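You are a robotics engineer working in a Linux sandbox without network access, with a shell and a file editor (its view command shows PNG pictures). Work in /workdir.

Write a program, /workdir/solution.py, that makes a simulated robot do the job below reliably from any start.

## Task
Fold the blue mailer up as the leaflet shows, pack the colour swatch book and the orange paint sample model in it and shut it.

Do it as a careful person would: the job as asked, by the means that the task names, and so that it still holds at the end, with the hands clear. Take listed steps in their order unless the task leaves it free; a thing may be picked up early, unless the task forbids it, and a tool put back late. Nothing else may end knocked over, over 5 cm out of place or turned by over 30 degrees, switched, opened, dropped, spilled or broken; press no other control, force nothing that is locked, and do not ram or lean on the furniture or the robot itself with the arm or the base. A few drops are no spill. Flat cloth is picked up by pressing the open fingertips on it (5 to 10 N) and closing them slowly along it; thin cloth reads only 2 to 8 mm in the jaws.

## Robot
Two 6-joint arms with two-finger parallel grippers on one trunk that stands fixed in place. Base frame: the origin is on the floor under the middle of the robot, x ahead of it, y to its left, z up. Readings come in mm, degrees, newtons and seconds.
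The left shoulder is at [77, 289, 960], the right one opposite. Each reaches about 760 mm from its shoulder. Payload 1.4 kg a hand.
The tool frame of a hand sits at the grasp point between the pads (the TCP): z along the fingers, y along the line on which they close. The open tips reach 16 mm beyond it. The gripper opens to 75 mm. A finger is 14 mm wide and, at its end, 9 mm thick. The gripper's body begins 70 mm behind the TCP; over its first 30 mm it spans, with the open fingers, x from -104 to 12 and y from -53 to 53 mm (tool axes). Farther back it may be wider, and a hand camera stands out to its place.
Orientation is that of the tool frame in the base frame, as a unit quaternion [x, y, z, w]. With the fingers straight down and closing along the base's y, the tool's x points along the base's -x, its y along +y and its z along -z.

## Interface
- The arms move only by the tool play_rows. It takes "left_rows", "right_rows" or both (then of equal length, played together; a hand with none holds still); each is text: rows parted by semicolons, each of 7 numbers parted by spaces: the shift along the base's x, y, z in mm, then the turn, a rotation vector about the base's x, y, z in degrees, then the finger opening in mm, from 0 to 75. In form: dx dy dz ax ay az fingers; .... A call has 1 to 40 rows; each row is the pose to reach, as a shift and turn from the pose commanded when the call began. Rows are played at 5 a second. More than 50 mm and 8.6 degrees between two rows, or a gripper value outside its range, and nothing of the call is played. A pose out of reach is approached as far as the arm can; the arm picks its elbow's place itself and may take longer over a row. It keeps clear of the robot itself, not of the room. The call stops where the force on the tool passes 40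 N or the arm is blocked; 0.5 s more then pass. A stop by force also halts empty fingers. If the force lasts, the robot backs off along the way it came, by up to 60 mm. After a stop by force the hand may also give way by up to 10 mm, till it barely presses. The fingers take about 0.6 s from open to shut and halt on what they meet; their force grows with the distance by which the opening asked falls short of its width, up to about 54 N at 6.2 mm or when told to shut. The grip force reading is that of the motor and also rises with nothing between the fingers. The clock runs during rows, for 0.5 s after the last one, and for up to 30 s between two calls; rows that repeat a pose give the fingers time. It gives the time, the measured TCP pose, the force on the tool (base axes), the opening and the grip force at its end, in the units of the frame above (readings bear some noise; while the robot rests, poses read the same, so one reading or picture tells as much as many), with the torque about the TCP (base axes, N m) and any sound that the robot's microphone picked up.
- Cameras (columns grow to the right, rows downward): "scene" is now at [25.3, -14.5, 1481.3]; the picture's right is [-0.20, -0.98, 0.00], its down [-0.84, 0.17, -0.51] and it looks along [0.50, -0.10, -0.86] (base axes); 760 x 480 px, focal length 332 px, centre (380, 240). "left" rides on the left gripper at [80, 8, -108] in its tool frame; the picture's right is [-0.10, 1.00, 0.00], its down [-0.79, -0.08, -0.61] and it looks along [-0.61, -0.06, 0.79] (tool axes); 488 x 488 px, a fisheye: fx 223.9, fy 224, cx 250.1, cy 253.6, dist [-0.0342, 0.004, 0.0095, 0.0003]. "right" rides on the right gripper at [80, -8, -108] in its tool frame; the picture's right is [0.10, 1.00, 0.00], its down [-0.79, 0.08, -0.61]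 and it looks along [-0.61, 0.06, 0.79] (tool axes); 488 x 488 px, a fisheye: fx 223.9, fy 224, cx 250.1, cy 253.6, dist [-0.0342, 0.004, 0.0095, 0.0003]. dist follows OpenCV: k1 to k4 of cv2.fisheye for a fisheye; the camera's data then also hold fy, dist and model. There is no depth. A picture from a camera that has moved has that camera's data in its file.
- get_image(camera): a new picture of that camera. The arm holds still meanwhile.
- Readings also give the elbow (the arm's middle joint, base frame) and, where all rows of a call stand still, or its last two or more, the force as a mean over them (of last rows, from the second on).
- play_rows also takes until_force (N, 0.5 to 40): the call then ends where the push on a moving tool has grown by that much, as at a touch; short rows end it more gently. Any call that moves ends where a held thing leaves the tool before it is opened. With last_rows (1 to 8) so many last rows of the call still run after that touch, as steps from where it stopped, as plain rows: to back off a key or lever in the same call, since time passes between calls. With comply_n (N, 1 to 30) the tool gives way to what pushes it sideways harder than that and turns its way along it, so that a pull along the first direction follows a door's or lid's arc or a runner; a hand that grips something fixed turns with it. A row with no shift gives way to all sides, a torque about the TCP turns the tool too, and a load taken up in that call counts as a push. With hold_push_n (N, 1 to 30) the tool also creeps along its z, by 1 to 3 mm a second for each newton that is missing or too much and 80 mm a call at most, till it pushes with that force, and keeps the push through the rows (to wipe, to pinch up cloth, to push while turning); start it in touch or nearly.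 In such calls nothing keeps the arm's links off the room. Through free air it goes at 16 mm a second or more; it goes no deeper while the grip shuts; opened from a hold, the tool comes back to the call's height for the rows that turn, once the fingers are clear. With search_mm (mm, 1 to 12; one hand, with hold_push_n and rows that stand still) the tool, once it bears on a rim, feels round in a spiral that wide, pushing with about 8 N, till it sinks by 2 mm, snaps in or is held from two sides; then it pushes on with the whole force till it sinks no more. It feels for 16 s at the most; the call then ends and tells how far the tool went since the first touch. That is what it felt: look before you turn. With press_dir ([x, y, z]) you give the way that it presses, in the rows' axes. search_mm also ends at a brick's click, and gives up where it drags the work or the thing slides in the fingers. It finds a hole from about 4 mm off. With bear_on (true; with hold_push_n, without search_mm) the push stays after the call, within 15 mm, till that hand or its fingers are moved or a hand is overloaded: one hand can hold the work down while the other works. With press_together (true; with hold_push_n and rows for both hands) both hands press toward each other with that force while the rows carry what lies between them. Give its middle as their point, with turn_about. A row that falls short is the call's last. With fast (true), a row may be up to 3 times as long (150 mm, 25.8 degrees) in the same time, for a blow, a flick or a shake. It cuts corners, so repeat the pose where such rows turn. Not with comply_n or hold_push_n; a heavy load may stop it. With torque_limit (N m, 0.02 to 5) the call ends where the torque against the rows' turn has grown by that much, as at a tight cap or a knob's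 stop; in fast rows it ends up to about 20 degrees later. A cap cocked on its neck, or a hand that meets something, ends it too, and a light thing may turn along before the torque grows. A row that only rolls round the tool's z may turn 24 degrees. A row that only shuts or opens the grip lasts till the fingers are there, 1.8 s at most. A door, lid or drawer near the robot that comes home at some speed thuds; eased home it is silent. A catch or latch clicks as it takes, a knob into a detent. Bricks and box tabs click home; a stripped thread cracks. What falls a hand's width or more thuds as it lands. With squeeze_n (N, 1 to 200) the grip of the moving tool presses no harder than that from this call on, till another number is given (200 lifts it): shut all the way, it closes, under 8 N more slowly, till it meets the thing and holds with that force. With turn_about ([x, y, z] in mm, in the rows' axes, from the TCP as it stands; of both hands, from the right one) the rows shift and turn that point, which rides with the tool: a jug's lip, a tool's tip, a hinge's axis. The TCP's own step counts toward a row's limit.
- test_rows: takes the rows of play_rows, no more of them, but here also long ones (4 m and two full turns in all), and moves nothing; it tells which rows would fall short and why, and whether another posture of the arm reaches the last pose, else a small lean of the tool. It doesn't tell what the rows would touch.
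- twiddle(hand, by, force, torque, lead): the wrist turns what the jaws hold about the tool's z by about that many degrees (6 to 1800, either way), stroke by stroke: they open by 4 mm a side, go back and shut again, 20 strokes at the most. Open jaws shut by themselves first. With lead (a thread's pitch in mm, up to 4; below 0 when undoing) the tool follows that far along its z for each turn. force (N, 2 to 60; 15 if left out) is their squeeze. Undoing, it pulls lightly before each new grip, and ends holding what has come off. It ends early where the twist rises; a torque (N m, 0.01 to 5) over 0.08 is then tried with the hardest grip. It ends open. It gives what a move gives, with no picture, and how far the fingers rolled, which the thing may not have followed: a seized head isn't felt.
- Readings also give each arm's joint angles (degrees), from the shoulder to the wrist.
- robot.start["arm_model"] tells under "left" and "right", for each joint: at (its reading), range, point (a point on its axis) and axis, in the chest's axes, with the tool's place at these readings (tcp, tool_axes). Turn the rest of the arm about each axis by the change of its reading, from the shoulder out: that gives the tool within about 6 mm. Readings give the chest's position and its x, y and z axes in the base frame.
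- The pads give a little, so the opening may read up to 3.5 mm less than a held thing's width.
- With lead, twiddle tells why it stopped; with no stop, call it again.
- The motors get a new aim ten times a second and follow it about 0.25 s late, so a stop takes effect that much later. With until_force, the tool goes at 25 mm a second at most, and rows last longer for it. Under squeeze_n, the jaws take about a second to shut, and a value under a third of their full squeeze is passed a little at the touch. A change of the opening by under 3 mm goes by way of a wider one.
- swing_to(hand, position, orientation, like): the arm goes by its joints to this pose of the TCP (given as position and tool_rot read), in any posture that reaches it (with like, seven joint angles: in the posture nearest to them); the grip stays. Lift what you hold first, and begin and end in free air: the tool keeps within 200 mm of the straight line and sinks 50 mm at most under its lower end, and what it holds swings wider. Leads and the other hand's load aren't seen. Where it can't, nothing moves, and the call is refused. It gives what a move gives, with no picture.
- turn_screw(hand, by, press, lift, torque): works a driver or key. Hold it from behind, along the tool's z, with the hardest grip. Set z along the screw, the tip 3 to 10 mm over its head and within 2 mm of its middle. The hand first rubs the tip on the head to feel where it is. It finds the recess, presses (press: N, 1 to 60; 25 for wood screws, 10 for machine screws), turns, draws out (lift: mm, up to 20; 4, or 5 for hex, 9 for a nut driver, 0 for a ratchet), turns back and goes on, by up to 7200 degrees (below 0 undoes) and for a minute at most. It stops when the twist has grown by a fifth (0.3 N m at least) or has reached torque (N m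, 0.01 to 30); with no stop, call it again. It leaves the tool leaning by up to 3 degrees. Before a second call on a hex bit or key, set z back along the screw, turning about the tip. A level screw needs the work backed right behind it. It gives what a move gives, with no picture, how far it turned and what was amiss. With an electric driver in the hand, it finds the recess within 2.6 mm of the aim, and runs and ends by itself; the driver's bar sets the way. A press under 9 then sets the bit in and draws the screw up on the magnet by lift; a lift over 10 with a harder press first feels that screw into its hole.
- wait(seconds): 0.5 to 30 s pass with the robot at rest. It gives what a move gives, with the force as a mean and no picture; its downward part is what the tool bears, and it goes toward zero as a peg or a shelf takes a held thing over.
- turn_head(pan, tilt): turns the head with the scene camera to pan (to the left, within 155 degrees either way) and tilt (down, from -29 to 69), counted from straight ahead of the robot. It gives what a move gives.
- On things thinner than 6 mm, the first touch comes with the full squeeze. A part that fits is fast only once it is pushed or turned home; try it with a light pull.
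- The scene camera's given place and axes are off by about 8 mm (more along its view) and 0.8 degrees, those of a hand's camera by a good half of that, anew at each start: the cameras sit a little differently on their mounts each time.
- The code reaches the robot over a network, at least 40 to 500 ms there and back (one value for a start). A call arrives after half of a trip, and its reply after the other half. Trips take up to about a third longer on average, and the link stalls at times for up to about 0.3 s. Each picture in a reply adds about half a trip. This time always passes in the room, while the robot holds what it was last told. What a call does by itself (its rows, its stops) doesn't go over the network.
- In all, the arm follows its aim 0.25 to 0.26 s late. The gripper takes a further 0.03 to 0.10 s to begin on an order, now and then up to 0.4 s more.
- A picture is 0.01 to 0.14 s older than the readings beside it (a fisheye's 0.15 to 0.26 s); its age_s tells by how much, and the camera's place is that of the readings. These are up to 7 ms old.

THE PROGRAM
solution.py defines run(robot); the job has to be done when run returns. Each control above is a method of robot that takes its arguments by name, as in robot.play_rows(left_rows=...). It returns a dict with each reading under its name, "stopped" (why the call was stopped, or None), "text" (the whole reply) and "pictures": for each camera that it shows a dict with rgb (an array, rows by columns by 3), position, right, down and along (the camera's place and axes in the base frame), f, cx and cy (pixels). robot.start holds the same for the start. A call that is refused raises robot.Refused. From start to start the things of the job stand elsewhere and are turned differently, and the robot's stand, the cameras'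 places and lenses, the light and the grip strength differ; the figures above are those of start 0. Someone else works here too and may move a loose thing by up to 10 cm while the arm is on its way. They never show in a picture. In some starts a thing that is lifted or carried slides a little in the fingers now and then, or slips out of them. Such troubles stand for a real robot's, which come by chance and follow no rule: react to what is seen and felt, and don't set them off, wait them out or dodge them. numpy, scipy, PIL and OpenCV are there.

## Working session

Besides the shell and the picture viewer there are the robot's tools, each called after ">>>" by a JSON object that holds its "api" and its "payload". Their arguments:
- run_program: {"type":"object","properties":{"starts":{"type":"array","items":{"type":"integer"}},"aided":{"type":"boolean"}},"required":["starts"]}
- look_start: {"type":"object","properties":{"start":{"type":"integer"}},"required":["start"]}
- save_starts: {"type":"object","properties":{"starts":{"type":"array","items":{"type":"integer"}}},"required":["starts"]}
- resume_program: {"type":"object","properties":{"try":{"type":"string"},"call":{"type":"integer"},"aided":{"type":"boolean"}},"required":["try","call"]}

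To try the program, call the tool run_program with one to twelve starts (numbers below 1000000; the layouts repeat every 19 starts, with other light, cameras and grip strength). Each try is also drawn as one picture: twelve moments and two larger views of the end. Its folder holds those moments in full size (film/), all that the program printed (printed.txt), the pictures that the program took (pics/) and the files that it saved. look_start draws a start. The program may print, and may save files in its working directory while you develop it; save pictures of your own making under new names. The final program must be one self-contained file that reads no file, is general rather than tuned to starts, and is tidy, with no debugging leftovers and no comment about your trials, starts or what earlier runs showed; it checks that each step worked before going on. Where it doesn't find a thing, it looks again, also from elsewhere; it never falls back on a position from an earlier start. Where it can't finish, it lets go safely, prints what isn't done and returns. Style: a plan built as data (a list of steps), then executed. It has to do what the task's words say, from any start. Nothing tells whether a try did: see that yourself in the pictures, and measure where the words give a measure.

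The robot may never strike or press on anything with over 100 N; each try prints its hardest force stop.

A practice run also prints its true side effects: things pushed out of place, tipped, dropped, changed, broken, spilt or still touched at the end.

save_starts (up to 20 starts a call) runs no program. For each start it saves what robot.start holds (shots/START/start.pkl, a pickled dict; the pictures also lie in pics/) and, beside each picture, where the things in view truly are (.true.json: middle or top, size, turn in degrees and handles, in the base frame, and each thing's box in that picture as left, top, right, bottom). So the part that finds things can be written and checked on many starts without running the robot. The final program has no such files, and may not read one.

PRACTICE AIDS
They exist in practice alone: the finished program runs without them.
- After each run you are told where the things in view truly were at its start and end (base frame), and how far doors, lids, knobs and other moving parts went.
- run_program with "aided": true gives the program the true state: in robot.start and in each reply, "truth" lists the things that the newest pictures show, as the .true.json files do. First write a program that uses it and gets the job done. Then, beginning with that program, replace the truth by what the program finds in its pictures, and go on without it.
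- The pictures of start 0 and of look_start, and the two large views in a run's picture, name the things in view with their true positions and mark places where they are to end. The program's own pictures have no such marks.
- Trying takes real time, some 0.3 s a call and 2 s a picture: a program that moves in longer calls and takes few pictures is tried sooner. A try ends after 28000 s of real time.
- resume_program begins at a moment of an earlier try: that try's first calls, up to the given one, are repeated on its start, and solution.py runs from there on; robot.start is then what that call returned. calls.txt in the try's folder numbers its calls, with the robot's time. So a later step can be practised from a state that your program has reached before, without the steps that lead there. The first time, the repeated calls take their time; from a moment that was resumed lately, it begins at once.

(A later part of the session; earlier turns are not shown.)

>>> {"api": "run_program", "payload": {"starts": [61,19,24,25,26,27,29,31,33,37], "aided": true}}

```text
start 61: the program ran to its end; ended at 551 s after 324 calls; force stops 0; side effects: sample box on the floor; swatch fan on the floor; swatch fan was dropped, not set down; picture: runs/037_start61/film.png
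truly, at the start (base frame, mm): blue mailer middle [452.0, 178.0, 741.0], turned -66.0 degrees; colour swatch book middle [567.0, -295.0, 752.0], turned -179.0 degrees; blue mailer inside top [456.0, 180.0, 743.0], turned -66.0 degrees; orange paint sample model middle [562.0, -219.0, 753.0], turned -174.0 degrees; blue mailer left inner wall middle [376.0, 348.0, 741.0], turned to -0.0 degrees (shut 90.0, open 0.0); blue mailer left wall top middle [390.0, 318.0, 741.0], turned to -0.0 degrees (shut 90.0, open 0.0); blue mailer left outer wall middle [404.0, 287.0, 741.0], turned to -0.0 degrees (shut 90.0, open 0.0); blue mailer left back ear middle [482.0, 309.0, 741.0], turned to 0.0 degrees (shut 90.0, open 0.0); blue mailer left front ear middle [335.0, 243.0, 741.0], turned to -0.0 degrees (shut 90.0, open 0.0); blue mailer left lid wing middle [560.0, 335.0, 741.0], turned to 0.0 degrees (shut 90.0, open 0.0); white sample tray middle [565.0, -259.0, 745.0], turned -177.0 degrees; blue mailer back wall middle [527.0, 211.0, 741.0], turned to -0.0 degrees (shut 90.0, open 0.0); blue mailer front wall middle [377.0, 145.0, 741.0], turned to 0.0 degrees (shut 90.0, open 0.0); blue mailer lid middle [600.0, 244.0, 741.0], turned to -0.0 degrees (shut 90.0, open 0.0)
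truly, at the end (base frame, mm): blue mailer middle [343.0, 325.0, 53.0], turned 23.0 degrees; colour swatch book middle [255.0, 233.0, 8.0], turned -75.0 degrees; blue mailer inside top [342.0, 327.0, 49.0], turned 23.0 degrees; orange paint sample model middle [562.0, -219.0, 753.0], turned -174.0 degrees; white sample tray middle [565.0, -259.0, 745.0], turned -177.0 degrees
truly, parts that move: blue mailer left inner wall turns from 90 (shut) to 0 (open) degrees: -0 at the start, -0 to 111.6 on the way, 95.2 at the end; blue mailer left wall top turns from 90 (shut) to 0 (open) degrees: -0 at the start, -0 to 98.4 on the way, 84.1 at the end; blue mailer left outer wall turns from 90 (shut) to 0 (open) degrees: -0 at the start, -0.2 to 90.4 on the way, 89.5 at the end; blue mailer left back ear turns from 90 (shut) to 0 (open) degrees: 0 at the start, -1.1 to 144.2 on the way, 89.4 at the end; blue mailer left front ear turns from 90 (shut) to 0 (open) degrees: -0 at the start, -24.3 to 144 on the way, 89.4 at the end; blue mailer left lid wing turns from 90 (shut) to 0 (open) degrees: 0 at the start, 0 to 0.6 on the way, 0.4 at the end; blue mailer back wall turns from 90 (shut) to 0 (open) degrees: -0 at the start, -0.1 to 139.7 on the way, 87.7 at the end; blue mailer front wall turns from 90 (shut) to 0 (open) degrees: 0 at the start, 0 to 147 on the way, 86.2 at the end

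start 19: the program ran to its end; ended at 886 s after 465 calls; force stops 0; side effects: none; picture: runs/037_start19/film.png
truly, at the start (base frame, mm): blue mailer middle [473.0, 72.0, 741.0], turned -33.0 degrees; colour swatch book middle [445.0, -289.0, 752.0], turned 86.0 degrees; blue mailer inside top [475.0, 75.0, 743.0], turned -33.0 degrees; orange paint sample model middle [521.0, -292.0, 753.0], turned 91.0 degrees; blue mailer left front ear middle [339.0, 63.0, 741.0], turned to -0.0 degrees (shut 90.0, open 0.0); blue mailer left outer wall middle [373.0, 137.0, 741.0], turned to -0.0 degrees (shut 90.0, open 0.0); blue mailer left wall top middle [345.0, 155.0, 741.0], turned to -0.0 degrees (shut 90.0, open 0.0); blue mailer left inner wall middle [317.0, 173.0, 741.0], turned to -0.0 degrees (shut 90.0, open 0.0); blue mailer front wall middle [428.0, 4.0, 741.0], turned to 0.0 degrees (shut 90.0, open 0.0); blue mailer left back ear middle [427.0, 198.0, 741.0], turned to 0.0 degrees (shut 90.0, open 0.0); blue mailer back wall middle [518.0, 141.0, 741.0], turned to -0.0 degrees (shut 90.0, open 0.0); blue mailer left lid wing middle [478.0, 262.0, 741.0], turned to 0.0 degrees (shut 90.0, open 0.0); blue mailer right front ear middle [519.0, -54.0, 741.0], turned to -0.0 degrees (shut 90.0, open 0.0); blue mailer right outer wall middle [573.0, 7.0, 741.0], turned to -0.0 degrees (shut 90.0, open 0.0); blue mailer lid middle [561.0, 208.0, 741.0], turned to -0.0 degrees (shut 90.0, open 0.0); blue mailer right back ear middle [607.0, 81.0, 741.0], turned to 0.0 degrees (shut 90.0, open 0.0)
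truly, at the end (base frame, mm): blue mailer middle [346.0, 111.0, 741.0], turned -101.0 degrees; colour swatch book middle [347.0, 113.0, 751.0], turned 77.0 degrees; blue mailer inside top [350.0, 110.0, 743.0], turned -101.0 degrees; orange paint sample model middle [353.0, 121.0, 768.0], turned -105.0 degrees; blue mailer left lid wing middle [383.0, 187.0, 848.0], turned to 77.6 degrees (shut 90.0, open 0.0); blue mailer left wall top middle [363.0, 194.0, 802.0], turned to 93.6 degrees (shut 90.0, open 0.0); blue mailer left front ear middle [331.0, 200.0, 773.0], turned to 89.4 degrees (shut 90.0, open 0.0); blue mailer left outer wall middle [363.0, 197.0, 772.0], turned to 89.6 degrees (shut 90.0, open 0.0); blue mailer tuck flap middle [354.0, 109.0, 904.0], turned to 75.1 degrees (shut 90.0, open 0.0); white sample tray middle [475.0, -291.0, 745.0], turned 88.0 degrees; blue mailer front wall middle [293.0, 121.0, 772.0], turned to 84.4 degrees (shut 90.0, open 0.0); blue mailer lid middle [388.0, 102.0, 852.0], turned to 7.7 degrees (shut 90.0, open 0.0); blue mailer back wall middle [396.0, 101.0, 772.0], turned to 91.2 degrees (shut 90.0, open 0.0); blue mailer right lid wing middle [352.0, 30.0, 848.0], turned to 88.0 degrees (shut 90.0, open 0.0); blue mailer right wall top middle [330.0, 27.0, 803.0], turned to 81.2 degrees (shut 90.0, open 0.0); blue mailer right front ear middle [299.0, 33.0, 773.0], turned to 89.4 degrees (shut 90.0, open 0.0)
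truly, parts that move: blue mailer left front ear turns from 90 (shut) to 0 (open) degrees: -0 at the start, -18.3 to 138.7 on the way, 89.4 at the end; blue mailer left outer wall turns from 90 (shut) to 0 (open) degrees: -0 at the start, -0 to 90.4 on the way, 89.6 at the end; blue mailer left wall top turns from 90 (shut) to 0 (open) degrees: -0 at the start, -0 to 97.7 on the way, 93.6 at the end; blue mailer left inner wall turns from 90 (shut) to 0 (open) degrees: -0 at the start, -0 to 106.8 on the way, 85.7 at the end; blue mailer front wall turns from 90 (shut) to 0 (open) degrees: 0 at the start, 0 to 144.7 on the way, 84.4 at the end; blue mailer left back ear turns from 90 (shut) to 0 (open) degrees: 0 at the start, -1.1 to 138.1 on the way, 89.4 at the end; blue mailer back wall turns from 90 (shut) to 0 (open) degrees: -0 at the start, -0.2 to 140.1 on the way, 91.2 at the end; blue mailer left lid wing turns from 90 (shut) to 0 (open) degrees: 0 at the start, -0.2 to 136.2 on the way, 77.6 at the end

start 24: the program ran to its end; ended at 587 s after 361 calls; force stops 0; side effects: none; picture: runs/037_start24/film.png
truly, at the start (base frame, mm): blue mailer middle [428.0, 197.0, 741.0], turned -106.0 degrees; colour swatch book middle [508.0, -290.0, 752.0], turned -148.0 degrees; blue mailer inside top [432.0, 196.0, 743.0], turned -106.0 degrees; orange paint sample model middle [466.0, -227.0, 753.0], turned -143.0 degrees; blue mailer right front ear middle [321.0, 116.0, 741.0], turned to -0.0 degrees (shut 90.0, open 0.0); blue mailer right outer wall middle [395.0, 82.0, 741.0], turned to -0.0 degrees (shut 90.0, open 0.0); blue mailer right wall top middle [386.0, 50.0, 741.0], turned to -0.0 degrees (shut 90.0, open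 0.0); blue mailer front wall middle [350.0, 219.0, 741.0], turned to 0.0 degrees (shut 90.0, open 0.0); blue mailer right inner wall middle [377.0, 18.0, 741.0], turned to -0.0 degrees (shut 90.0, open 0.0); blue mailer right back ear middle [476.0, 71.0, 741.0], turned to 0.0 degrees (shut 90.0, open 0.0); blue mailer back wall middle [507.0, 174.0, 741.0], turned to -0.0 degrees (shut 90.0, open 0.0); blue mailer left front ear middle [380.0, 322.0, 741.0], turned to -0.0 degrees (shut 90.0, open 0.0); blue mailer left outer wall middle [461.0, 311.0, 741.0], turned to -0.0 degrees (shut 90.0, open 0.0); blue mailer right lid wing middle [557.0, 56.0, 741.0], turned to 0.0 degrees (shut 90.0, open 0.0); blue mailer left wall top middle [470.0, 344.0, 741.0], turned to -0.0 degrees (shut 90.0, open 0.0); blue mailer left back ear middle [535.0, 278.0, 741.0], turned to 0.0 degrees (shut 90.0, open 0.0)
truly, at the end (base frame, mm): blue mailer middle [306.0, 318.0, 741.0], turned -65.0 degrees; colour swatch book middle [328.0, 197.0, 748.0], turned -144.0 degrees; orange paint sample model middle [465.0, -226.0, 753.0], turned -143.0 degrees; blue mailer tuck flap middle [349.0, 338.0, 929.0], turned to 1.2 degrees (shut 90.0, open 0.0); blue mailer left lid wing middle [308.0, 428.0, 852.0], turned to -0.2 degrees (shut 90.0, open 0.0); blue mailer lid middle [350.0, 339.0, 852.0], turned to -0.4 degrees (shut 90.0, open 0.0); blue mailer left wall top middle [269.0, 395.0, 803.0], turned to 88.4 degrees (shut 90.0, open 0.0); blue mailer left outer wall middle [268.0, 398.0, 772.0], turned to 89.6 degrees (shut 90.0, open 0.0); blue mailer front wall middle [260.0, 296.0, 772.0], turned to 91.2 degrees (shut 90.0, open 0.0); blue mailer right wall top middle [342.0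, 240.0, 803.0], turned to 86.4 degrees (shut 90.0, open 0.0); blue mailer right back ear middle [367.0, 253.0, 770.0], turned to 89.5 degrees (shut 90.0, open 0.0); blue mailer right inner wall middle [340.0, 244.0, 773.0], turned to 92.9 degrees (shut 90.0, open 0.0); blue mailer right outer wall middle [343.0, 237.0, 772.0], turned to 89.6 degrees (shut 90.0, open 0.0); blue mailer right front ear middle [316.0, 228.0, 770.0], turned to 89.5 degrees (shut 90.0, open 0.0); white sample tray middle [487.0, -259.0, 745.0], turned -146.0 degrees
truly, parts that move: blue mailer right front ear turns from 90 (shut) to 0 (open) degrees: -0 at the start, -18.2 to 137.6 on the way, 89.5 at the end; blue mailer right outer wall turns from 90 (shut) to 0 (open) degrees: -0 at the start, -1 to 90.4 on the way, 89.6 at the end; blue mailer right wall top turns from 90 (shut) to 0 (open) degrees: -0 at the start, -0.1 to 98.4 on the way, 86.4 at the end; blue mailer front wall turns from 90 (shut) to 0 (open) degrees: 0 at the start, 0 to 144.6 on the way, 91.2 at the end; blue mailer right inner wall turns from 90 (shut) to 0 (open) degrees: -0 at the start, -0.1 to 111 on the way, 92.9 at the end; blue mailer right back ear turns from 90 (shut) to 0 (open) degrees: 0 at the start, -8.3 to 155 on the way, 89.5 at the end; blue mailer back wall turns from 90 (shut) to 0 (open) degrees: -0 at the start, -0.8 to 140.2 on the way, 91.2 at the end; blue mailer left front ear turns from 90 (shut) to 0 (open) degrees: -0 at the start, -18.2 to 145.7 on the way, 89.4 at the end

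start 25: the program ran to its end; ended at 877 s after 462 calls; force stops 0; side effects: none; picture: runs/037_start25/film.png
truly, at the start (base frame, mm): blue mailer middle [481.0, 114.0, 741.0], turned -77.0 degrees; colour swatch book middle [475.0, -227.0, 752.0], turned -91.0 degrees; blue mailer inside top [485.0, 115.0, 743.0], turned -77.0 degrees; orange paint sample model middle [399.0, -228.0, 753.0], turned -86.0 degrees; blue mailer left inner wall middle [438.0, 295.0, 741.0], turned to -0.0 degrees (shut 90.0, open 0.0); blue mailer left wall top middle [446.0, 263.0, 741.0], turned to -0.0 degrees (shut 90.0, open 0.0); blue mailer left outer wall middle [454.0, 230.0, 741.0], turned to -0.0 degrees (shut 90.0, open 0.0); blue mailer left front ear middle [378.0, 200.0, 741.0], turned to -0.0 degrees (shut 90.0, open 0.0); blue mailer left back ear middle [535.0, 237.0, 741.0], turned to 0.0 degrees (shut 90.0, open 0.0); white sample tray middle [439.0, -228.0, 745.0], turned -89.0 degrees; blue mailer left lid wing middle [616.0, 248.0, 741.0], turned to 0.0 degrees (shut 90.0, open 0.0)
truly, at the end (base frame, mm): blue mailer middle [378.0, 133.0, 741.0], turned -108.0 degrees; colour swatch book middle [374.0, 135.0, 751.0], turned -108.0 degrees; orange paint sample model middle [374.0, 136.0, 768.0], turned -108.0 degrees; blue mailer left front ear middle [374.0, 224.0, 773.0], turned to 89.4 degrees (shut 90.0, open 0.0); blue mailer left lid wing middle [421.0, 203.0, 847.0], turned to 84.3 degrees (shut 90.0, open 0.0); blue mailer left wall top middle [405.0, 214.0, 803.0], turned to 89.5 degrees (shut 90.0, open 0.0); blue mailer left outer wall middle [406.0, 217.0, 772.0], turned to 89.5 degrees (shut 90.0, open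 0.0); blue mailer tuck flap middle [383.0, 132.0, 902.0], turned to 76.0 degrees (shut 90.0, open 0.0); blue mailer front wall middle [327.0, 150.0, 772.0], turned to 84.5 degrees (shut 90.0, open 0.0); white sample tray middle [450.0, -226.0, 745.0], turned -89.0 degrees; blue mailer lid middle [417.0, 121.0, 852.0], turned to 9.6 degrees (shut 90.0, open 0.0); blue mailer back wall middle [427.0, 118.0, 772.0], turned to 91.2 degrees (shut 90.0, open 0.0); blue mailer right lid wing middle [372.0, 54.0, 847.0], turned to 89.9 degrees (shut 90.0, open 0.0); blue mailer right front ear middle [322.0, 62.0, 773.0], turned to 89.4 degrees (shut 90.0, open 0.0); blue mailer right wall top middle [352.0, 52.0, 803.0], turned to 82.1 degrees (shut 90.0, open 0.0); blue mailer right inner wall middle [353.0, 56.0, 774.0], turned to 97.2 degrees (shut 90.0, open 0.0)
truly, parts that move: blue mailer left inner wall turns from 90 (shut) to 0 (open) degrees: -0 at the start, -0 to 110.7 on the way, 89.8 at the end; blue mailer left wall top turns from 90 (shut) to 0 (open) degrees: -0 at the start, -0 to 98.4 on the way, 89.5 at the end; blue mailer left outer wall turns from 90 (shut) to 0 (open) degrees: -0 at the start, -0 to 90.4 on the way, 89.5 at the end; blue mailer left front ear turns from 90 (shut) to 0 (open) degrees: -0 at the start, -17.1 to 142.5 on the way, 89.4 at the end; blue mailer left back ear turns from 90 (shut) to 0 (open) degrees: 0 at the start, -1.1 to 135.1 on the way, 89.4 at the end; blue mailer left lid wing turns from 90 (shut) to 0 (open) degrees: 0 at the start, 0 to 143.5 on the way, 84.3 at the end; blue mailer front wall turns from 90 (shut) to 0 (open) degrees: 0 at the start, 0 to 144.3 on the way, 84.5 at the end; blue mailer back wall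 turns from 90 (shut) to 0 (open) degrees: -0 at the start, -0.5 to 139.5 on the way, 91.2 at the end

start 26: the program ran to its end; ended at 976 s after 524 calls; force stops 2, the hardest at 43 N; side effects: none; picture: runs/037_start26/film.png
truly, at the start (base frame, mm): blue mailer middle [377.0, 293.0, 741.0], turned -120.0 degrees; colour swatch book middle [551.0, -155.0, 752.0], turned -147.0 degrees; blue mailer inside top [380.0, 291.0, 743.0], turned -120.0 degrees; orange paint sample model middle [508.0, -93.0, 753.0], turned -142.0 degrees; blue mailer right outer wall middle [317.0, 190.0, 741.0], turned to -0.0 degrees (shut 90.0, open 0.0); blue mailer right front ear middle [253.0, 240.0, 741.0], turned to -0.0 degrees (shut 90.0, open 0.0); blue mailer right wall top middle [300.0, 161.0, 741.0], turned to -0.0 degrees (shut 90.0, open 0.0); blue mailer front wall middle [306.0, 334.0, 741.0], turned to 0.0 degrees (shut 90.0, open 0.0); blue mailer right inner wall middle [284.0, 132.0, 741.0], turned to -0.0 degrees (shut 90.0, open 0.0); blue mailer right back ear middle [393.0, 160.0, 741.0], turned to 0.0 degrees (shut 90.0, open 0.0); blue mailer back wall middle [448.0, 252.0, 741.0], turned to -0.0 degrees (shut 90.0, open 0.0); blue mailer left front ear middle [361.0, 427.0, 741.0], turned to -0.0 degrees (shut 90.0, open 0.0); blue mailer right lid wing middle [468.0, 126.0, 741.0], turned to 0.0 degrees (shut 90.0, open 0.0); blue mailer left outer wall middle [436.0, 396.0, 741.0], turned to -0.0 degrees (shut 90.0, open 0.0); blue mailer lid middle [518.0, 212.0, 741.0], turned to -0.0 degrees (shut 90.0, open 0.0); blue mailer left back ear middle [500.0, 346.0, 741.0], turned to 0.0 degrees (shut 90.0, open 0.0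)
truly, at the end (base frame, mm): blue mailer middle [347.0, 139.0, 741.0], turned -92.0 degrees; blue mailer tuck flap middle [351.0, 139.0, 899.0], turned to 82.5 degrees (shut 90.0, open 0.0); blue mailer lid middle [388.0, 138.0, 852.0], turned to 9.6 degrees (shut 90.0, open 0.0); blue mailer front wall middle [293.0, 140.0, 772.0], turned to 85.1 degrees (shut 90.0, open 0.0); blue mailer back wall middle [398.0, 137.0, 772.0], turned to 91.3 degrees (shut 90.0, open 0.0); blue mailer right lid wing middle [365.0, 53.0, 848.0], turned to 69.3 degrees (shut 90.0, open 0.0); blue mailer right wall top middle [344.0, 54.0, 802.0], turned to 94.9 degrees (shut 90.0, open 0.0); blue mailer right front ear middle [313.0, 55.0, 772.0], turned to 89.4 degrees (shut 90.0, open 0.0); blue mailer right inner wall middle [345.0, 57.0, 772.0], turned to 84.4 degrees (shut 90.0, open 0.0); blue mailer right outer wall middle [344.0, 50.0, 772.0], turned to 89.6 degrees (shut 90.0, open 0.0); white sample tray middle [534.0, -127.0, 745.0], turned -145.0 degrees
truly, parts that move: blue mailer right outer wall turns from 90 (shut) to 0 (open) degrees: -0 at the start, -0.1 to 90.4 on the way, 89.6 at the end; blue mailer right front ear turns from 90 (shut) to 0 (open) degrees: -0 at the start, -17.6 to 142.5 on the way, 89.4 at the end; blue mailer right wall top turns from 90 (shut) to 0 (open) degrees: -0 at the start, -0 to 96.7 on the way, 94.9 at the end; blue mailer front wall turns from 90 (shut) to 0 (open) degrees: 0 at the start, 0 to 143.1 on the way, 85.1 at the end; blue mailer right inner wall turns from 90 (shut) to 0 (open) degrees: -0 at the start, -0 to 99.7 on the way, 84.4 at the end; blue mailer right back ear turns from 90 (shut) to 0 (open) degrees: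 0 at the start, -4.7 to 142.1 on the way, 89.5 at the end; blue mailer back wall turns from 90 (shut) to 0 (open) degrees: -0 at the start, -0.9 to 137.9 on the way, 91.3 at the end; blue mailer left front ear turns from 90 (shut) to 0 (open) degrees: -0 at the start, -17.8 to 145.2 on the way, 89.4 at the end

start 27: the program ran to its end; ended at 396 s after 220 calls; force stops 0; side effects: sample box lid is still touched; sample box right dust is still touched; picture: runs/037_start27/film.png
truly, at the start (base frame, mm): blue mailer middle [421.0, 258.0, 741.0], turned -178.0 degrees; colour swatch book middle [315.0, -107.0, 752.0], turned 8.0 degrees; blue mailer inside top [421.0, 254.0, 743.0], turned -178.0 degrees; orange paint sample model middle [328.0, -182.0, 753.0], turned 13.0 degrees; white sample tray middle [321.0, -143.0, 745.0], turned 10.0 degrees; blue mailer right outer wall middle [302.0, 255.0, 741.0], turned to -0.0 degrees (shut 90.0, open 0.0); blue mailer right wall top middle [268.0, 254.0, 741.0], turned to -0.0 degrees (shut 90.0, open 0.0); blue mailer right back ear middle [316.0, 174.0, 741.0], turned to 0.0 degrees (shut 90.0, open 0.0); blue mailer right inner wall middle [235.0, 252.0, 741.0], turned to -0.0 degrees (shut 90.0, open 0.0); blue mailer right lid wing middle [327.0, 93.0, 741.0], turned to 0.0 degrees (shut 90.0, open 0.0); blue mailer right front ear middle [311.0, 336.0, 741.0], turned to -0.0 degrees (shut 90.0, open 0.0); blue mailer tuck flap middle [428.0, 19.0, 741.0], turned to -0.0 degrees (shut 90.0, open 0.0); blue mailer back wall middle [423.0, 176.0, 741.0], turned to -0.0 degrees (shut 90.0, open 0.0); blue mailer front wall middle [418.0, 340.0, 741.0], turned to 0.0 degrees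 (shut 90.0, open 0.0); blue mailer lid middle [426.0, 96.0, 741.0], turned to -0.0 degrees (shut 90.0, open 0.0); blue mailer left back ear middle [531.0, 181.0, 741.0], turned to 0.0 degrees (shut 90.0, open 0.0)
truly, at the end (base frame, mm): blue mailer middle [199.0, -302.0, 861.0], turned 162.0 degrees; colour swatch book middle [315.0, -108.0, 752.0], turned 8.0 degrees; blue mailer inside top [199.0, -307.0, 861.0], turned 162.0 degrees; orange paint sample model middle [327.0, -183.0, 753.0], turned 13.0 degrees; blue mailer right lid wing middle [250.0, -374.0, 993.0], turned to -0.0 degrees (shut 90.0, open 0.0); blue mailer lid middle [283.0, -385.0, 900.0], turned to -0.1 degrees (shut 90.0, open 0.0); blue mailer tuck flap middle [351.0, -408.0, 927.0], turned to -1.4 degrees (shut 90.0, open 0.0); blue mailer right back ear middle [174.0, -349.0, 972.0], turned to -1.2 degrees (shut 90.0, open 0.0); blue mailer back wall middle [212.0, -361.0, 872.0], turned to 87.5 degrees (shut 90.0, open 0.0); blue mailer right outer wall middle [159.0, -290.0, 972.0], turned to 0.7 degrees (shut 90.0, open 0.0); blue mailer left lid wing middle [317.0, -395.0, 807.0], turned to 0.5 degrees (shut 90.0, open 0.0); blue mailer right front ear middle [204.0, -242.0, 971.0], turned to -9.3 degrees (shut 90.0, open 0.0); blue mailer front wall middle [241.0, -257.0, 871.0], turned to 83.5 degrees (shut 90.0, open 0.0); blue mailer right wall top middle [148.0, -286.0, 1004.0], turned to 0.1 degrees (shut 90.0, open 0.0); blue mailer left wall top middle [283.0, -327.0, 803.0], turned to 80.6 degrees (shut 90.0, open 0.0); blue mailer right inner wall middle [138.0, -283.0, 1035.0], turned to -0.0 degrees (shut 90.0, open 0.0)
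truly, parts that move: blue mailer right outer wall turns from 90 (shut) to 0 (open) degrees: -0 at the start, -0 to 1.3 on the way, 0.7 at the end; blue mailer right wall top turns from 90 (shut) to 0 (open) degrees: -0 at the start, -0 to 0.2 on the way, 0.1 at the end; blue mailer right back ear turns from 90 (shut) to 0 (open) degrees: 0 at the start, -7.8 to 0.3 on the way, -1.2 at the end; blue mailer right inner wall turns from 90 (shut) to 0 (open) degrees: -0 at the start, -0 to -0 on the way, -0 at the end; blue mailer right lid wing turns from 90 (shut) to 0 (open) degrees: 0 at the start, -0.1 to 0.2 on the way, -0 at the end; blue mailer right front ear turns from 90 (shut) to 0 (open) degrees: -0 at the start, -23.4 to -0 on the way, -9.3 at the end; blue mailer tuck flap turns from 90 (shut) to 0 (open) degrees: -0 at the start, -2.6 to 1.8 on the way, -1.4 at the end; blue mailer back wall turns from 90 (shut) to 0 (open) degrees: -0 at the start, -0.1 to 140 on the way, 87.5 at the end

start 29: the program ran to its end; ended at 825 s after 465 calls; force stops 0; side effects: none; picture: runs/037_start29/film.png
truly, at the start (base frame, mm): blue mailer middle [439.0, 159.0, 741.0], turned -115.0 degrees; colour swatch book middle [530.0, -186.0, 752.0], turned -82.0 degrees; blue mailer inside top [443.0, 157.0, 743.0], turned -115.0 degrees; orange paint sample model middle [455.0, -199.0, 753.0], turned -77.0 degrees; blue mailer front wall middle [365.0, 193.0, 741.0], turned to 0.0 degrees (shut 90.0, open 0.0); blue mailer right front ear middle [321.0, 95.0, 741.0], turned to -0.0 degrees (shut 90.0, open 0.0); blue mailer right outer wall middle [389.0, 51.0, 741.0], turned to -0.0 degrees (shut 90.0, open 0.0); blue mailer left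 front ear middle [411.0, 290.0, 741.0], turned to -0.0 degrees (shut 90.0, open 0.0); blue mailer right wall top middle [375.0, 20.0, 741.0], turned to -0.0 degrees (shut 90.0, open 0.0); blue mailer back wall middle [514.0, 124.0, 741.0], turned to -0.0 degrees (shut 90.0, open 0.0); blue mailer left outer wall middle [489.0, 267.0, 741.0], turned to -0.0 degrees (shut 90.0, open 0.0); blue mailer right inner wall middle [361.0, -10.0, 741.0], turned to -0.0 degrees (shut 90.0, open 0.0); blue mailer right back ear middle [467.0, 27.0, 741.0], turned to 0.0 degrees (shut 90.0, open 0.0); blue mailer left wall top middle [503.0, 297.0, 741.0], turned to -0.0 degrees (shut 90.0, open 0.0); blue mailer left back ear middle [557.0, 222.0, 741.0], turned to 0.0 degrees (shut 90.0, open 0.0); blue mailer left inner wall middle [517.0, 327.0, 741.0], turned to -0.0 degrees (shut 90.0, open 0.0)
truly, at the end (base frame, mm): blue mailer middle [354.0, 154.0, 741.0], turned -102.0 degrees; blue mailer tuck flap middle [335.0, 158.0, 887.0], turned to 75.9 degrees (shut 90.0, open 0.0); blue mailer lid middle [382.0, 148.0, 848.0], turned to 24.2 degrees (shut 90.0, open 0.0); blue mailer front wall middle [300.0, 166.0, 771.0], turned to 82.7 degrees (shut 90.0, open 0.0); blue mailer right lid wing middle [346.0, 78.0, 838.0], turned to 91.6 degrees (shut 90.0, open 0.0); blue mailer right wall top middle [335.0, 71.0, 803.0], turned to 83.0 degrees (shut 90.0, open 0.0); blue mailer right front ear middle [303.0, 78.0, 773.0], turned to 89.4 degrees (shut 90.0, open 0.0); blue mailer right inner wall middle [336.0, 75.0, 774.0], turned to 96.3 degrees (shut 90.0, open 0.0); white sample tray middle [494.0, -192.0, 745.0], turned -80.0 degrees; blue mailer right outer wall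 middle [335.0, 68.0, 772.0], turned to 89.6 degrees (shut 90.0, open 0.0)
truly, parts that move: blue mailer front wall turns from 90 (shut) to 0 (open) degrees: 0 at the start, 0 to 147 on the way, 82.7 at the end; blue mailer right front ear turns from 90 (shut) to 0 (open) degrees: -0 at the start, -24.4 to 143.5 on the way, 89.4 at the end; blue mailer right outer wall turns from 90 (shut) to 0 (open) degrees: -0 at the start, -0 to 90.5 on the way, 89.6 at the end; blue mailer left front ear turns from 90 (shut) to 0 (open) degrees: -0 at the start, -24.4 to 142.8 on the way, 89.5 at the end; blue mailer right wall top turns from 90 (shut) to 0 (open) degrees: -0 at the start, -0 to 98.8 on the way, 83 at the end; blue mailer back wall turns from 90 (shut) to 0 (open) degrees: -0 at the start, -0.1 to 140 on the way, 91.3 at the end; blue mailer left outer wall turns from 90 (shut) to 0 (open) degrees: -0 at the start, -0 to 90.4 on the way, 89.6 at the end; blue mailer right inner wall turns from 90 (shut) to 0 (open) degrees: -0 at the start, -0 to 97.6 on the way, 96.3 at the end

start 31: the program ran to its end; ended at 742 s after 394 calls; force stops 0; side effects: none; picture: runs/037_start31/film.png
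truly, at the start (base frame, mm): blue mailer middle [490.0, 245.0, 741.0], turned -73.0 degrees; colour swatch book middle [487.0, -173.0, 752.0], turned 144.0 degrees; blue mailer inside top [494.0, 246.0, 743.0], turned -73.0 degrees; orange paint sample model middle [529.0, -110.0, 753.0], turned 149.0 degrees; blue mailer left inner wall middle [436.0, 422.0, 741.0], turned to -0.0 degrees (shut 90.0, open 0.0); blue mailer left wall top middle [445.0, 391.0, 741.0], turned to -0.0 degrees (shut 90.0, open 0.0); blue mailer left front ear middle [382.0, 324.0, 741.0], turned to -0.0 degrees (shut 90.0, open 0.0); blue mailer left outer wall middle [455.0, 358.0, 741.0], turned to -0.0 degrees (shut 90.0, open 0.0); blue mailer left back ear middle [536.0, 371.0, 741.0], turned to 0.0 degrees (shut 90.0, open 0.0); white sample tray middle [507.0, -143.0, 745.0], turned 146.0 degrees; blue mailer front wall middle [412.0, 221.0, 741.0], turned to 0.0 degrees (shut 90.0, open 0.0); blue mailer left lid wing middle [617.0, 387.0, 741.0], turned to 0.0 degrees (shut 90.0, open 0.0)
truly, at the end (base frame, mm): blue mailer middle [493.0, 121.0, 741.0], turned -98.0 degrees; colour swatch book middle [486.0, 125.0, 751.0], turned -96.0 degrees; blue mailer inside top [497.0, 121.0, 743.0], turned -98.0 degrees; orange paint sample model middle [485.0, 122.0, 768.0], turned 82.0 degrees; blue mailer left wall top middle [505.0, 206.0, 803.0], turned to 86.6 degrees (shut 90.0, open 0.0); blue mailer left outer wall middle [505.0, 209.0, 772.0], turned to 89.5 degrees (shut 90.0, open 0.0); blue mailer left inner wall middle [504.0, 202.0, 773.0], turned to 92.7 degrees (shut 90.0, open 0.0); blue mailer left lid wing middle [564.0, 212.0, 852.0], turned to 0.3 degrees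 (shut 90.0, open 0.0); blue mailer front wall middle [440.0, 128.0, 772.0], turned to 86.0 degrees (shut 90.0, open 0.0); blue mailer left back ear middle [535.0, 201.0, 772.0], turned to 89.4 degrees (shut 90.0, open 0.0); blue mailer tuck flap middle [555.0, 113.0, 929.0], turned to 0.8 degrees (shut 90.0, open 0.0); white sample tray middle [506.0, -145.0, 745.0], turned 146.0 degrees; blue mailer lid middle [551.0, 113.0, 852.0], turned to -1.4 degrees (shut 90.0, open 0.0); blue mailer back wall middle [546.0, 114.0, 772.0], turned to 87.5 degrees (shut 90.0, open 0.0); blue mailer right front ear middle [451.0, 41.0, 772.0], turned to 89.4 degrees (shut 90.0, open 0.0); blue mailer right lid wing middle [518.0, 39.0, 854.0], turned to 86.0 degrees (shut 90.0, open 0.0)
truly, parts that move: blue mailer left inner wall turns from 90 (shut) to 0 (open) degrees: -0 at the start, -0.1 to 106.4 on the way, 92.7 at the end; blue mailer left wall top turns from 90 (shut) to 0 (open) degrees: -0 at the start, -0.1 to 98.3 on the way, 86.6 at the end; blue mailer left front ear turns from 90 (shut) to 0 (open) degrees: -0 at the start, -23.9 to 143.2 on the way, 89.4 at the end; blue mailer left outer wall turns from 90 (shut) to 0 (open) degrees: -0 at the start, -0 to 90.4 on the way, 89.5 at the end; blue mailer left back ear turns from 90 (shut) to 0 (open) degrees: 0 at the start, -1.1 to 141 on the way, 89.4 at the end; blue mailer front wall turns from 90 (shut) to 0 (open) degrees: 0 at the start, 0 to 146.8 on the way, 86 at the end; blue mailer left lid wing turns from 90 (shut) to 0 (open) degrees: 0 at the start, 0 to 0.6 on the way, 0.3 at the end; blue mailer back wall turns from 90 (shut) to 0 (open) degrees: -0 at the start, -0.3 to 139.3 on the way, 87.5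 at the end

start 33: the program ran to its end; ended at 150 s after 117 calls; force stops 1, the hardest at 40 N; side effects: none; picture: runs/037_start33/film.png
truly, at the start (base frame, mm): blue mailer middle [427.0, 276.0, 741.0], turned -70.0 degrees; colour swatch book middle [502.0, -77.0, 752.0], turned -67.0 degrees; blue mailer inside top [431.0, 277.0, 743.0], turned -70.0 degrees; orange paint sample model middle [434.0, -110.0, 753.0], turned -62.0 degrees; blue mailer front wall middle [351.0, 248.0, 741.0], turned to 0.0 degrees (shut 90.0, open 0.0); blue mailer left front ear middle [315.0, 349.0, 741.0], turned to -0.0 degrees (shut 90.0, open 0.0); blue mailer left outer wall middle [387.0, 388.0, 741.0], turned to -0.0 degrees (shut 90.0, open 0.0); blue mailer right front ear middle [388.0, 147.0, 741.0], turned to -0.0 degrees (shut 90.0, open 0.0); blue mailer left wall top middle [375.0, 420.0, 741.0], turned to -0.0 degrees (shut 90.0, open 0.0); blue mailer left inner wall middle [364.0, 450.0, 741.0], turned to -0.0 degrees (shut 90.0, open 0.0); blue mailer right outer wall middle [468.0, 164.0, 741.0], turned to -0.0 degrees (shut 90.0, open 0.0); blue mailer back wall middle [505.0, 304.0, 741.0], turned to -0.0 degrees (shut 90.0, open 0.0); blue mailer left back ear middle [466.0, 404.0, 741.0], turned to 0.0 degrees (shut 90.0, open 0.0); blue mailer right wall top middle [479.0, 132.0, 741.0], turned to -0.0 degrees (shut 90.0, open 0.0); blue mailer right back ear middle [540.0, 202.0, 741.0], turned to 0.0 degrees (shut 90.0, open 0.0); blue mailer right inner wall middle [491.0, 101.0, 741.0], turned to -0.0 degrees (shut 90.0, open 0.0)
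truly, at the end (base frame, mm): blue mailer middle [434.0, 292.0, 742.0], turned -71.0 degrees; colour swatch book middle [502.0, -77.0, 752.0], turned -67.0 degrees; blue mailer inside top [437.0, 293.0, 743.0], turned -71.0 degrees; orange paint sample model middle [434.0, -110.0, 753.0], turned -62.0 degrees; blue mailer left front ear middle [323.0, 368.0, 742.0], turned to 1.4 degrees (shut 90.0, open 0.0); blue mailer left wall top middle [384.0, 436.0, 742.0], turned to -0.0 degrees (shut 90.0, open 0.0); blue mailer left outer wall middle [395.0, 404.0, 742.0], turned to 0.5 degrees (shut 90.0, open 0.0); blue mailer left inner wall middle [374.0, 468.0, 742.0], turned to -0.1 degrees (shut 90.0, open 0.0); blue mailer front wall middle [356.0, 265.0, 742.0], turned to 0.2 degrees (shut 90.0, open 0.0); blue mailer left back ear middle [475.0, 420.0, 742.0], turned to 0.3 degrees (shut 90.0, open 0.0); blue mailer back wall middle [511.0, 318.0, 742.0], turned to -0.3 degrees (shut 90.0, open 0.0); blue mailer right front ear middle [392.0, 164.0, 742.0], turned to 0.6 degrees (shut 90.0, open 0.0); blue mailer right outer wall middle [472.0, 179.0, 742.0], turned to 0.1 degrees (shut 90.0, open 0.0); blue mailer left lid wing middle [555.0, 438.0, 742.0], turned to 0.2 degrees (shut 90.0, open 0.0); blue mailer lid middle [587.0, 344.0, 742.0], turned to 0.0 degrees (shut 90.0, open 0.0); blue mailer right wall top middle [483.0, 147.0, 742.0], turned to -0.1 degrees (shut 90.0, open 0.0)
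truly, parts that move: blue mailer front wall turns from 90 (shut) to 0 (open) degrees: 0 at the start, 0 to 0.4 on the way, 0.2 at the end; blue mailer left front ear turns from 90 (shut) to 0 (open) degrees: -0 at the start, -0 to 1.4 on the way, 1.4 at the end; blue mailer left outer wall turns from 90 (shut) to 0 (open) degrees: -0 at the start, -0 to 0.5 on the way, 0.5 at the end; blue mailer right front ear turns from 90 (shut) to 0 (open) degrees: -0 at the start, -0 to 0.6 on the way, 0.6 at the end; blue mailer left wall top turns from 90 (shut) to 0 (open) degrees: -0 at the start, -0 to -0 on the way, -0 at the end; blue mailer left inner wall turns from 90 (shut) to 0 (open) degrees: -0 at the start, -0.1 to -0 on the way, -0.1 at the end; blue mailer right outer wall turns from 90 (shut) to 0 (open) degrees: -0 at the start, -0 to 0.2 on the way, 0.1 at the end; blue mailer back wall turns from 90 (shut) to 0 (open) degrees: -0 at the start, -0.3 to -0 on the way, -0.3 at the end

start 37: the program ran to its end; ended at 553 s after 323 calls; force stops 0; side effects: none; picture: runs/037_start37/film.png
truly, at the start (base frame, mm): blue mailer middle [461.0, 132.0, 741.0], turned -63.0 degrees; colour swatch book middle [522.0, -256.0, 752.0], turned -155.0 degrees; blue mailer inside top [465.0, 134.0, 743.0], turned -63.0 degrees; orange paint sample model middle [487.0, -188.0, 753.0], turned -150.0 degrees; blue mailer left front ear middle [340.0, 191.0, 741.0], turned to -0.0 degrees (shut 90.0, open 0.0); blue mailer front wall middle [388.0, 95.0, 741.0], turned to 0.0 degrees (shut 90.0, open 0.0); blue mailer left outer wall middle [406.0, 238.0, 741.0], turned to -0.0 degrees (shut 90.0, open 0.0); blue mailer left wall top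 middle [391.0, 268.0, 741.0], turned to -0.0 degrees (shut 90.0, open 0.0); blue mailer left inner wall middle [376.0, 297.0, 741.0], turned to -0.0 degrees (shut 90.0, open 0.0); blue mailer left back ear middle [483.0, 264.0, 741.0], turned to 0.0 degrees (shut 90.0, open 0.0); blue mailer back wall middle [534.0, 170.0, 741.0], turned to -0.0 degrees (shut 90.0, open 0.0); blue mailer right front ear middle [439.0, 0.0, 741.0], turned to -0.0 degrees (shut 90.0, open 0.0); blue mailer right outer wall middle [516.0, 26.0, 741.0], turned to -0.0 degrees (shut 90.0, open 0.0); blue mailer left lid wing middle [560.0, 295.0, 741.0], turned to 0.0 degrees (shut 90.0, open 0.0); blue mailer right back ear middle [582.0, 73.0, 741.0], turned to 0.0 degrees (shut 90.0, open 0.0); blue mailer right wall top middle [531.0, -4.0, 741.0], turned to -0.0 degrees (shut 90.0, open 0.0)
truly, at the end (base frame, mm): blue mailer middle [395.0, 134.0, 741.0], turned -73.0 degrees; colour swatch book middle [522.0, -256.0, 752.0], turned -155.0 degrees; blue mailer inside top [399.0, 135.0, 743.0], turned -73.0 degrees; orange paint sample model middle [487.0, -188.0, 753.0], turned -150.0 degrees; blue mailer left lid wing middle [417.0, 244.0, 852.0], turned to 0.9 degrees (shut 90.0, open 0.0); blue mailer left wall top middle [371.0, 215.0, 803.0], turned to 82.5 degrees (shut 90.0, open 0.0); blue mailer left outer wall middle [370.0, 219.0, 772.0], turned to 89.6 degrees (shut 90.0, open 0.0); blue mailer tuck flap middle [446.0, 149.0, 929.0], turned to -0.0 degrees (shut 90.0, open 0.0); blue mailer lid middle [446.0, 149.0, 852.0], turned to 1.4 degrees (shut 90.0, open 0.0); blue mailer front wall middle [346.0, 119.0, 772.0], turned to 90.3 degrees (shut 90.0, open 0.0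); white sample tray middle [505.0, -224.0, 745.0], turned -153.0 degrees; blue mailer right lid wing middle [474.0, 54.0, 852.0], turned to -0.1 degrees (shut 90.0, open 0.0); blue mailer right front ear middle [392.0, 43.0, 770.0], turned to 86.6 degrees (shut 90.0, open 0.0); blue mailer right back ear middle [447.0, 63.0, 771.0], turned to 95.6 degrees (shut 90.0, open 0.0); blue mailer right inner wall middle [429.0, 22.0, 824.0], turned to 1.0 degrees (shut 90.0, open 0.0); blue mailer right outer wall middle [426.0, 31.0, 765.0], turned to 51.2 degrees (shut 90.0, open 0.0)
truly, parts that move: blue mailer left front ear turns from 90 (shut) to 0 (open) degrees: -0 at the start, -17.5 to 139.7 on the way, 89.4 at the end; blue mailer front wall turns from 90 (shut) to 0 (open) degrees: 0 at the start, 0 to 144.4 on the way, 90.3 at the end; blue mailer left outer wall turns from 90 (shut) to 0 (open) degrees: -0 at the start, -0 to 90.4 on the way, 89.6 at the end; blue mailer left wall top turns from 90 (shut) to 0 (open) degrees: -0 at the start, -0.1 to 97.2 on the way, 82.5 at the end; blue mailer left inner wall turns from 90 (shut) to 0 (open) degrees: -0 at the start, -0 to 98.1 on the way, 96.7 at the end; blue mailer left back ear turns from 90 (shut) to 0 (open) degrees: 0 at the start, -1.1 to 138.4 on the way, 89.4 at the end; blue mailer back wall turns from 90 (shut) to 0 (open) degrees: -0 at the start, -1.9 to 139.8 on the way, 88.7 at the end; blue mailer right front ear turns from 90 (shut) to 0 (open) degrees: -0 at the start, -17.5 to 142.1 on the way, 86.6 at the end
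```

```bash
cd /workdir; set -f; ./lg 037 19 'flap held' | head -34 | cut -c1-120;  ./lg 037 25 'flap held' | head -26 | cut -c1-120
```

```text
# 037_start19
396 flap held r[24 35 169] F[0 -1 6] op2 err[-3 4 y1] z2 t2 | lid=2 fl=81
400 look scene 0.43 
400 == flap | fl=46
405 fold 45 r[-2 51 194] F[-2 2 1] op47 | fl=52
406 fold 57 r[-2 45 187] F[-1 1 1] op53 | fl=60
407 fold 68 r[-2 44 179] F[0 1 2] op57 | fl=70
408 fold 80 r[-2 41 172] F[0 1 3] op54 | lid=5 fl=79
409 fold 91 r[-2 39 169] F[-1 0 4] op50 | fl=84
410 fold 103 r[-2 36 159] F[0 0 4] op44 | fl=99
411 fold 114 r[-4 37 156] F[0 -1 5] op37 | fl=107
412 fold 126 r[-5 36 148] F[4 -4 4] op33 | fl=119
414 flap over r[-6 36 147] F[1 -1 4] op33 | 
415 arc 11 r[-6 31 143] F[-1 1 3] op38 | 
416 arc 19 r[-3 23 135] F[-4 1 3] op40 | lid=9 fl=125
417 arc 27 r[-1 14 130] F[-4 2 4] op42 err[2 -4 y-1] | B=91 fl=128
418 arc 35 r[-1 7 123] F[-1 2 4] op45 err[2 -4 y-1] | lid=14
419 arc 42 r[-2 0 114] F[-1 2 5] op45 err[2 -4 y-1] | lid=23 fl=131
420 arc 50 r[-4 -1 108] F[-1 3 7] op45 err[1 -5 y-1] | 
421 arc 58 r[-9 -14 102] F[0 1 4] op45 err[-4 -21 y1] | 
422 arc 66 r[-8 -17 95] F[1 3 7] op49 err[-3 -23 y0] | fl=120 lt=91 li=88
424 down 77 r[-6 -45 88] F[2 -1 8] op75 err[0 -43 y4] | fl=84
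425 down 83 r[-7 -45 86] F[4 -1 13] op75 err[0 -43 y4] | 
426 down 90 r[-8 -45 85] F[6 -3 16] op75 err[0 -43 y4] | 
427 shut r[-7 -43 84] F[6 -3 16] op75 err[0 -43 y4] | 
429 off r[0 -46 135] F[0 0 -2] op75 err[3 -51 y3] | lid=10 fl=77
433 TUCK | F=84 B=91 lid=7 fl=74 lfe=89 lbe=89 lo=90 lt=91 li=88 lw=79 rfe=89 rbe=90 ro=90 rt=81 ri=98 rw=88
437 fold 73 r[0 23 165] F[-1 0 0] op58 | fl=80
438 fold 84 r[0 20 157] F[-1 2 1] op55 | lid=10 fl=88
439 fold 94 r[0 19 154] F[-1 0 1] op50 | fl=93
440 fold 105 r[-4 19 153] F[0 0 2] op44 | fl=96
441 fold 115 r[-4 20 145] F[3 -2 2] op38 | fl=108
442 fold 126 r[-4 20 140] F[1 -1 2] op34 | lid=14 fl=116
444 look right 0.48 [ 0. -2.1 0.1]
# 037_start25
394 flap held r[23 34 171] F[1 -1 6] op2 err[-6 10 y1] | lid=6 fl=76
398 look scene 0.28 
398 == flap | lid=1 fl=43
403 fold 42 r[-3 53 194] F[-3 1 1] op46 | fl=48
404 fold 54 r[-3 50 189] F[1 1 0] op52 | lid=5 fl=54
405 fold 66 r[-3 48 184] F[-2 1 3] op56 | fl=59
406 fold 78 r[-3 41 173] F[1 -1 2] op54 | fl=74
407 fold 90 r[-3 39 170] F[-2 1 4] op50 | fl=79
408 fold 102 r[-3 37 163] F[1 0 3] op43 | fl=92
409 fold 114 r[-3 37 153] F[-1 0 3] op36 | fl=110
410 fold 126 r[-3 39 150] F[1 -1 5] op34 | fl=116
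412 flap over r[-5 35 148] F[1 -1 4] op34 | 
413 arc 11 r[-4 31 142] F[0 1 3] op38 | fl=124
414 arc 19 r[-2 23 134] F[-4 1 1] op42 | lid=7 fl=126
415 arc 27 r[-1 17 130] F[-1 2 4] op43 err[1 -2 y0] | 
416 arc 35 r[-1 8 122] F[-2 1 4] op44 err[0 -2 y0] | B=91 lid=13 fl=130
417 arc 42 r[-2 -1 115] F[-3 1 3] op44 err[0 -2 y0] | lid=23
418 arc 50 r[-2 -5 109] F[-3 2 6] op44 err[0 -2 y0] | lid=27 fl=133
419 arc 58 r[-7 -11 105] F[0 1 5] op44 err[-5 -9 y0] | 
420 arc 66 r[-8 -13 97] F[-1 2 6] op44 err[-5 -14 y-1] | fl=130
422 down 77 r[-7 -41 88] F[-3 2 7] op75 err[-3 -35 y4] | lid=22 fl=84
423 down 83 r[-8 -42 87] F[2 1 12] op75 err[-3 -35 y4] | 
424 down 90 r[-8 -42 85] F[5 -1 17] op75 err[-3 -35 y4] | 
425 shut r[-8 -40 85] F[2 -2 15] op75 err[-3 -35 y4] | 
427 off r[2 -45 136] F[0 1 -2] op75 err[3 -45 y2] | lid=12 fl=78
```

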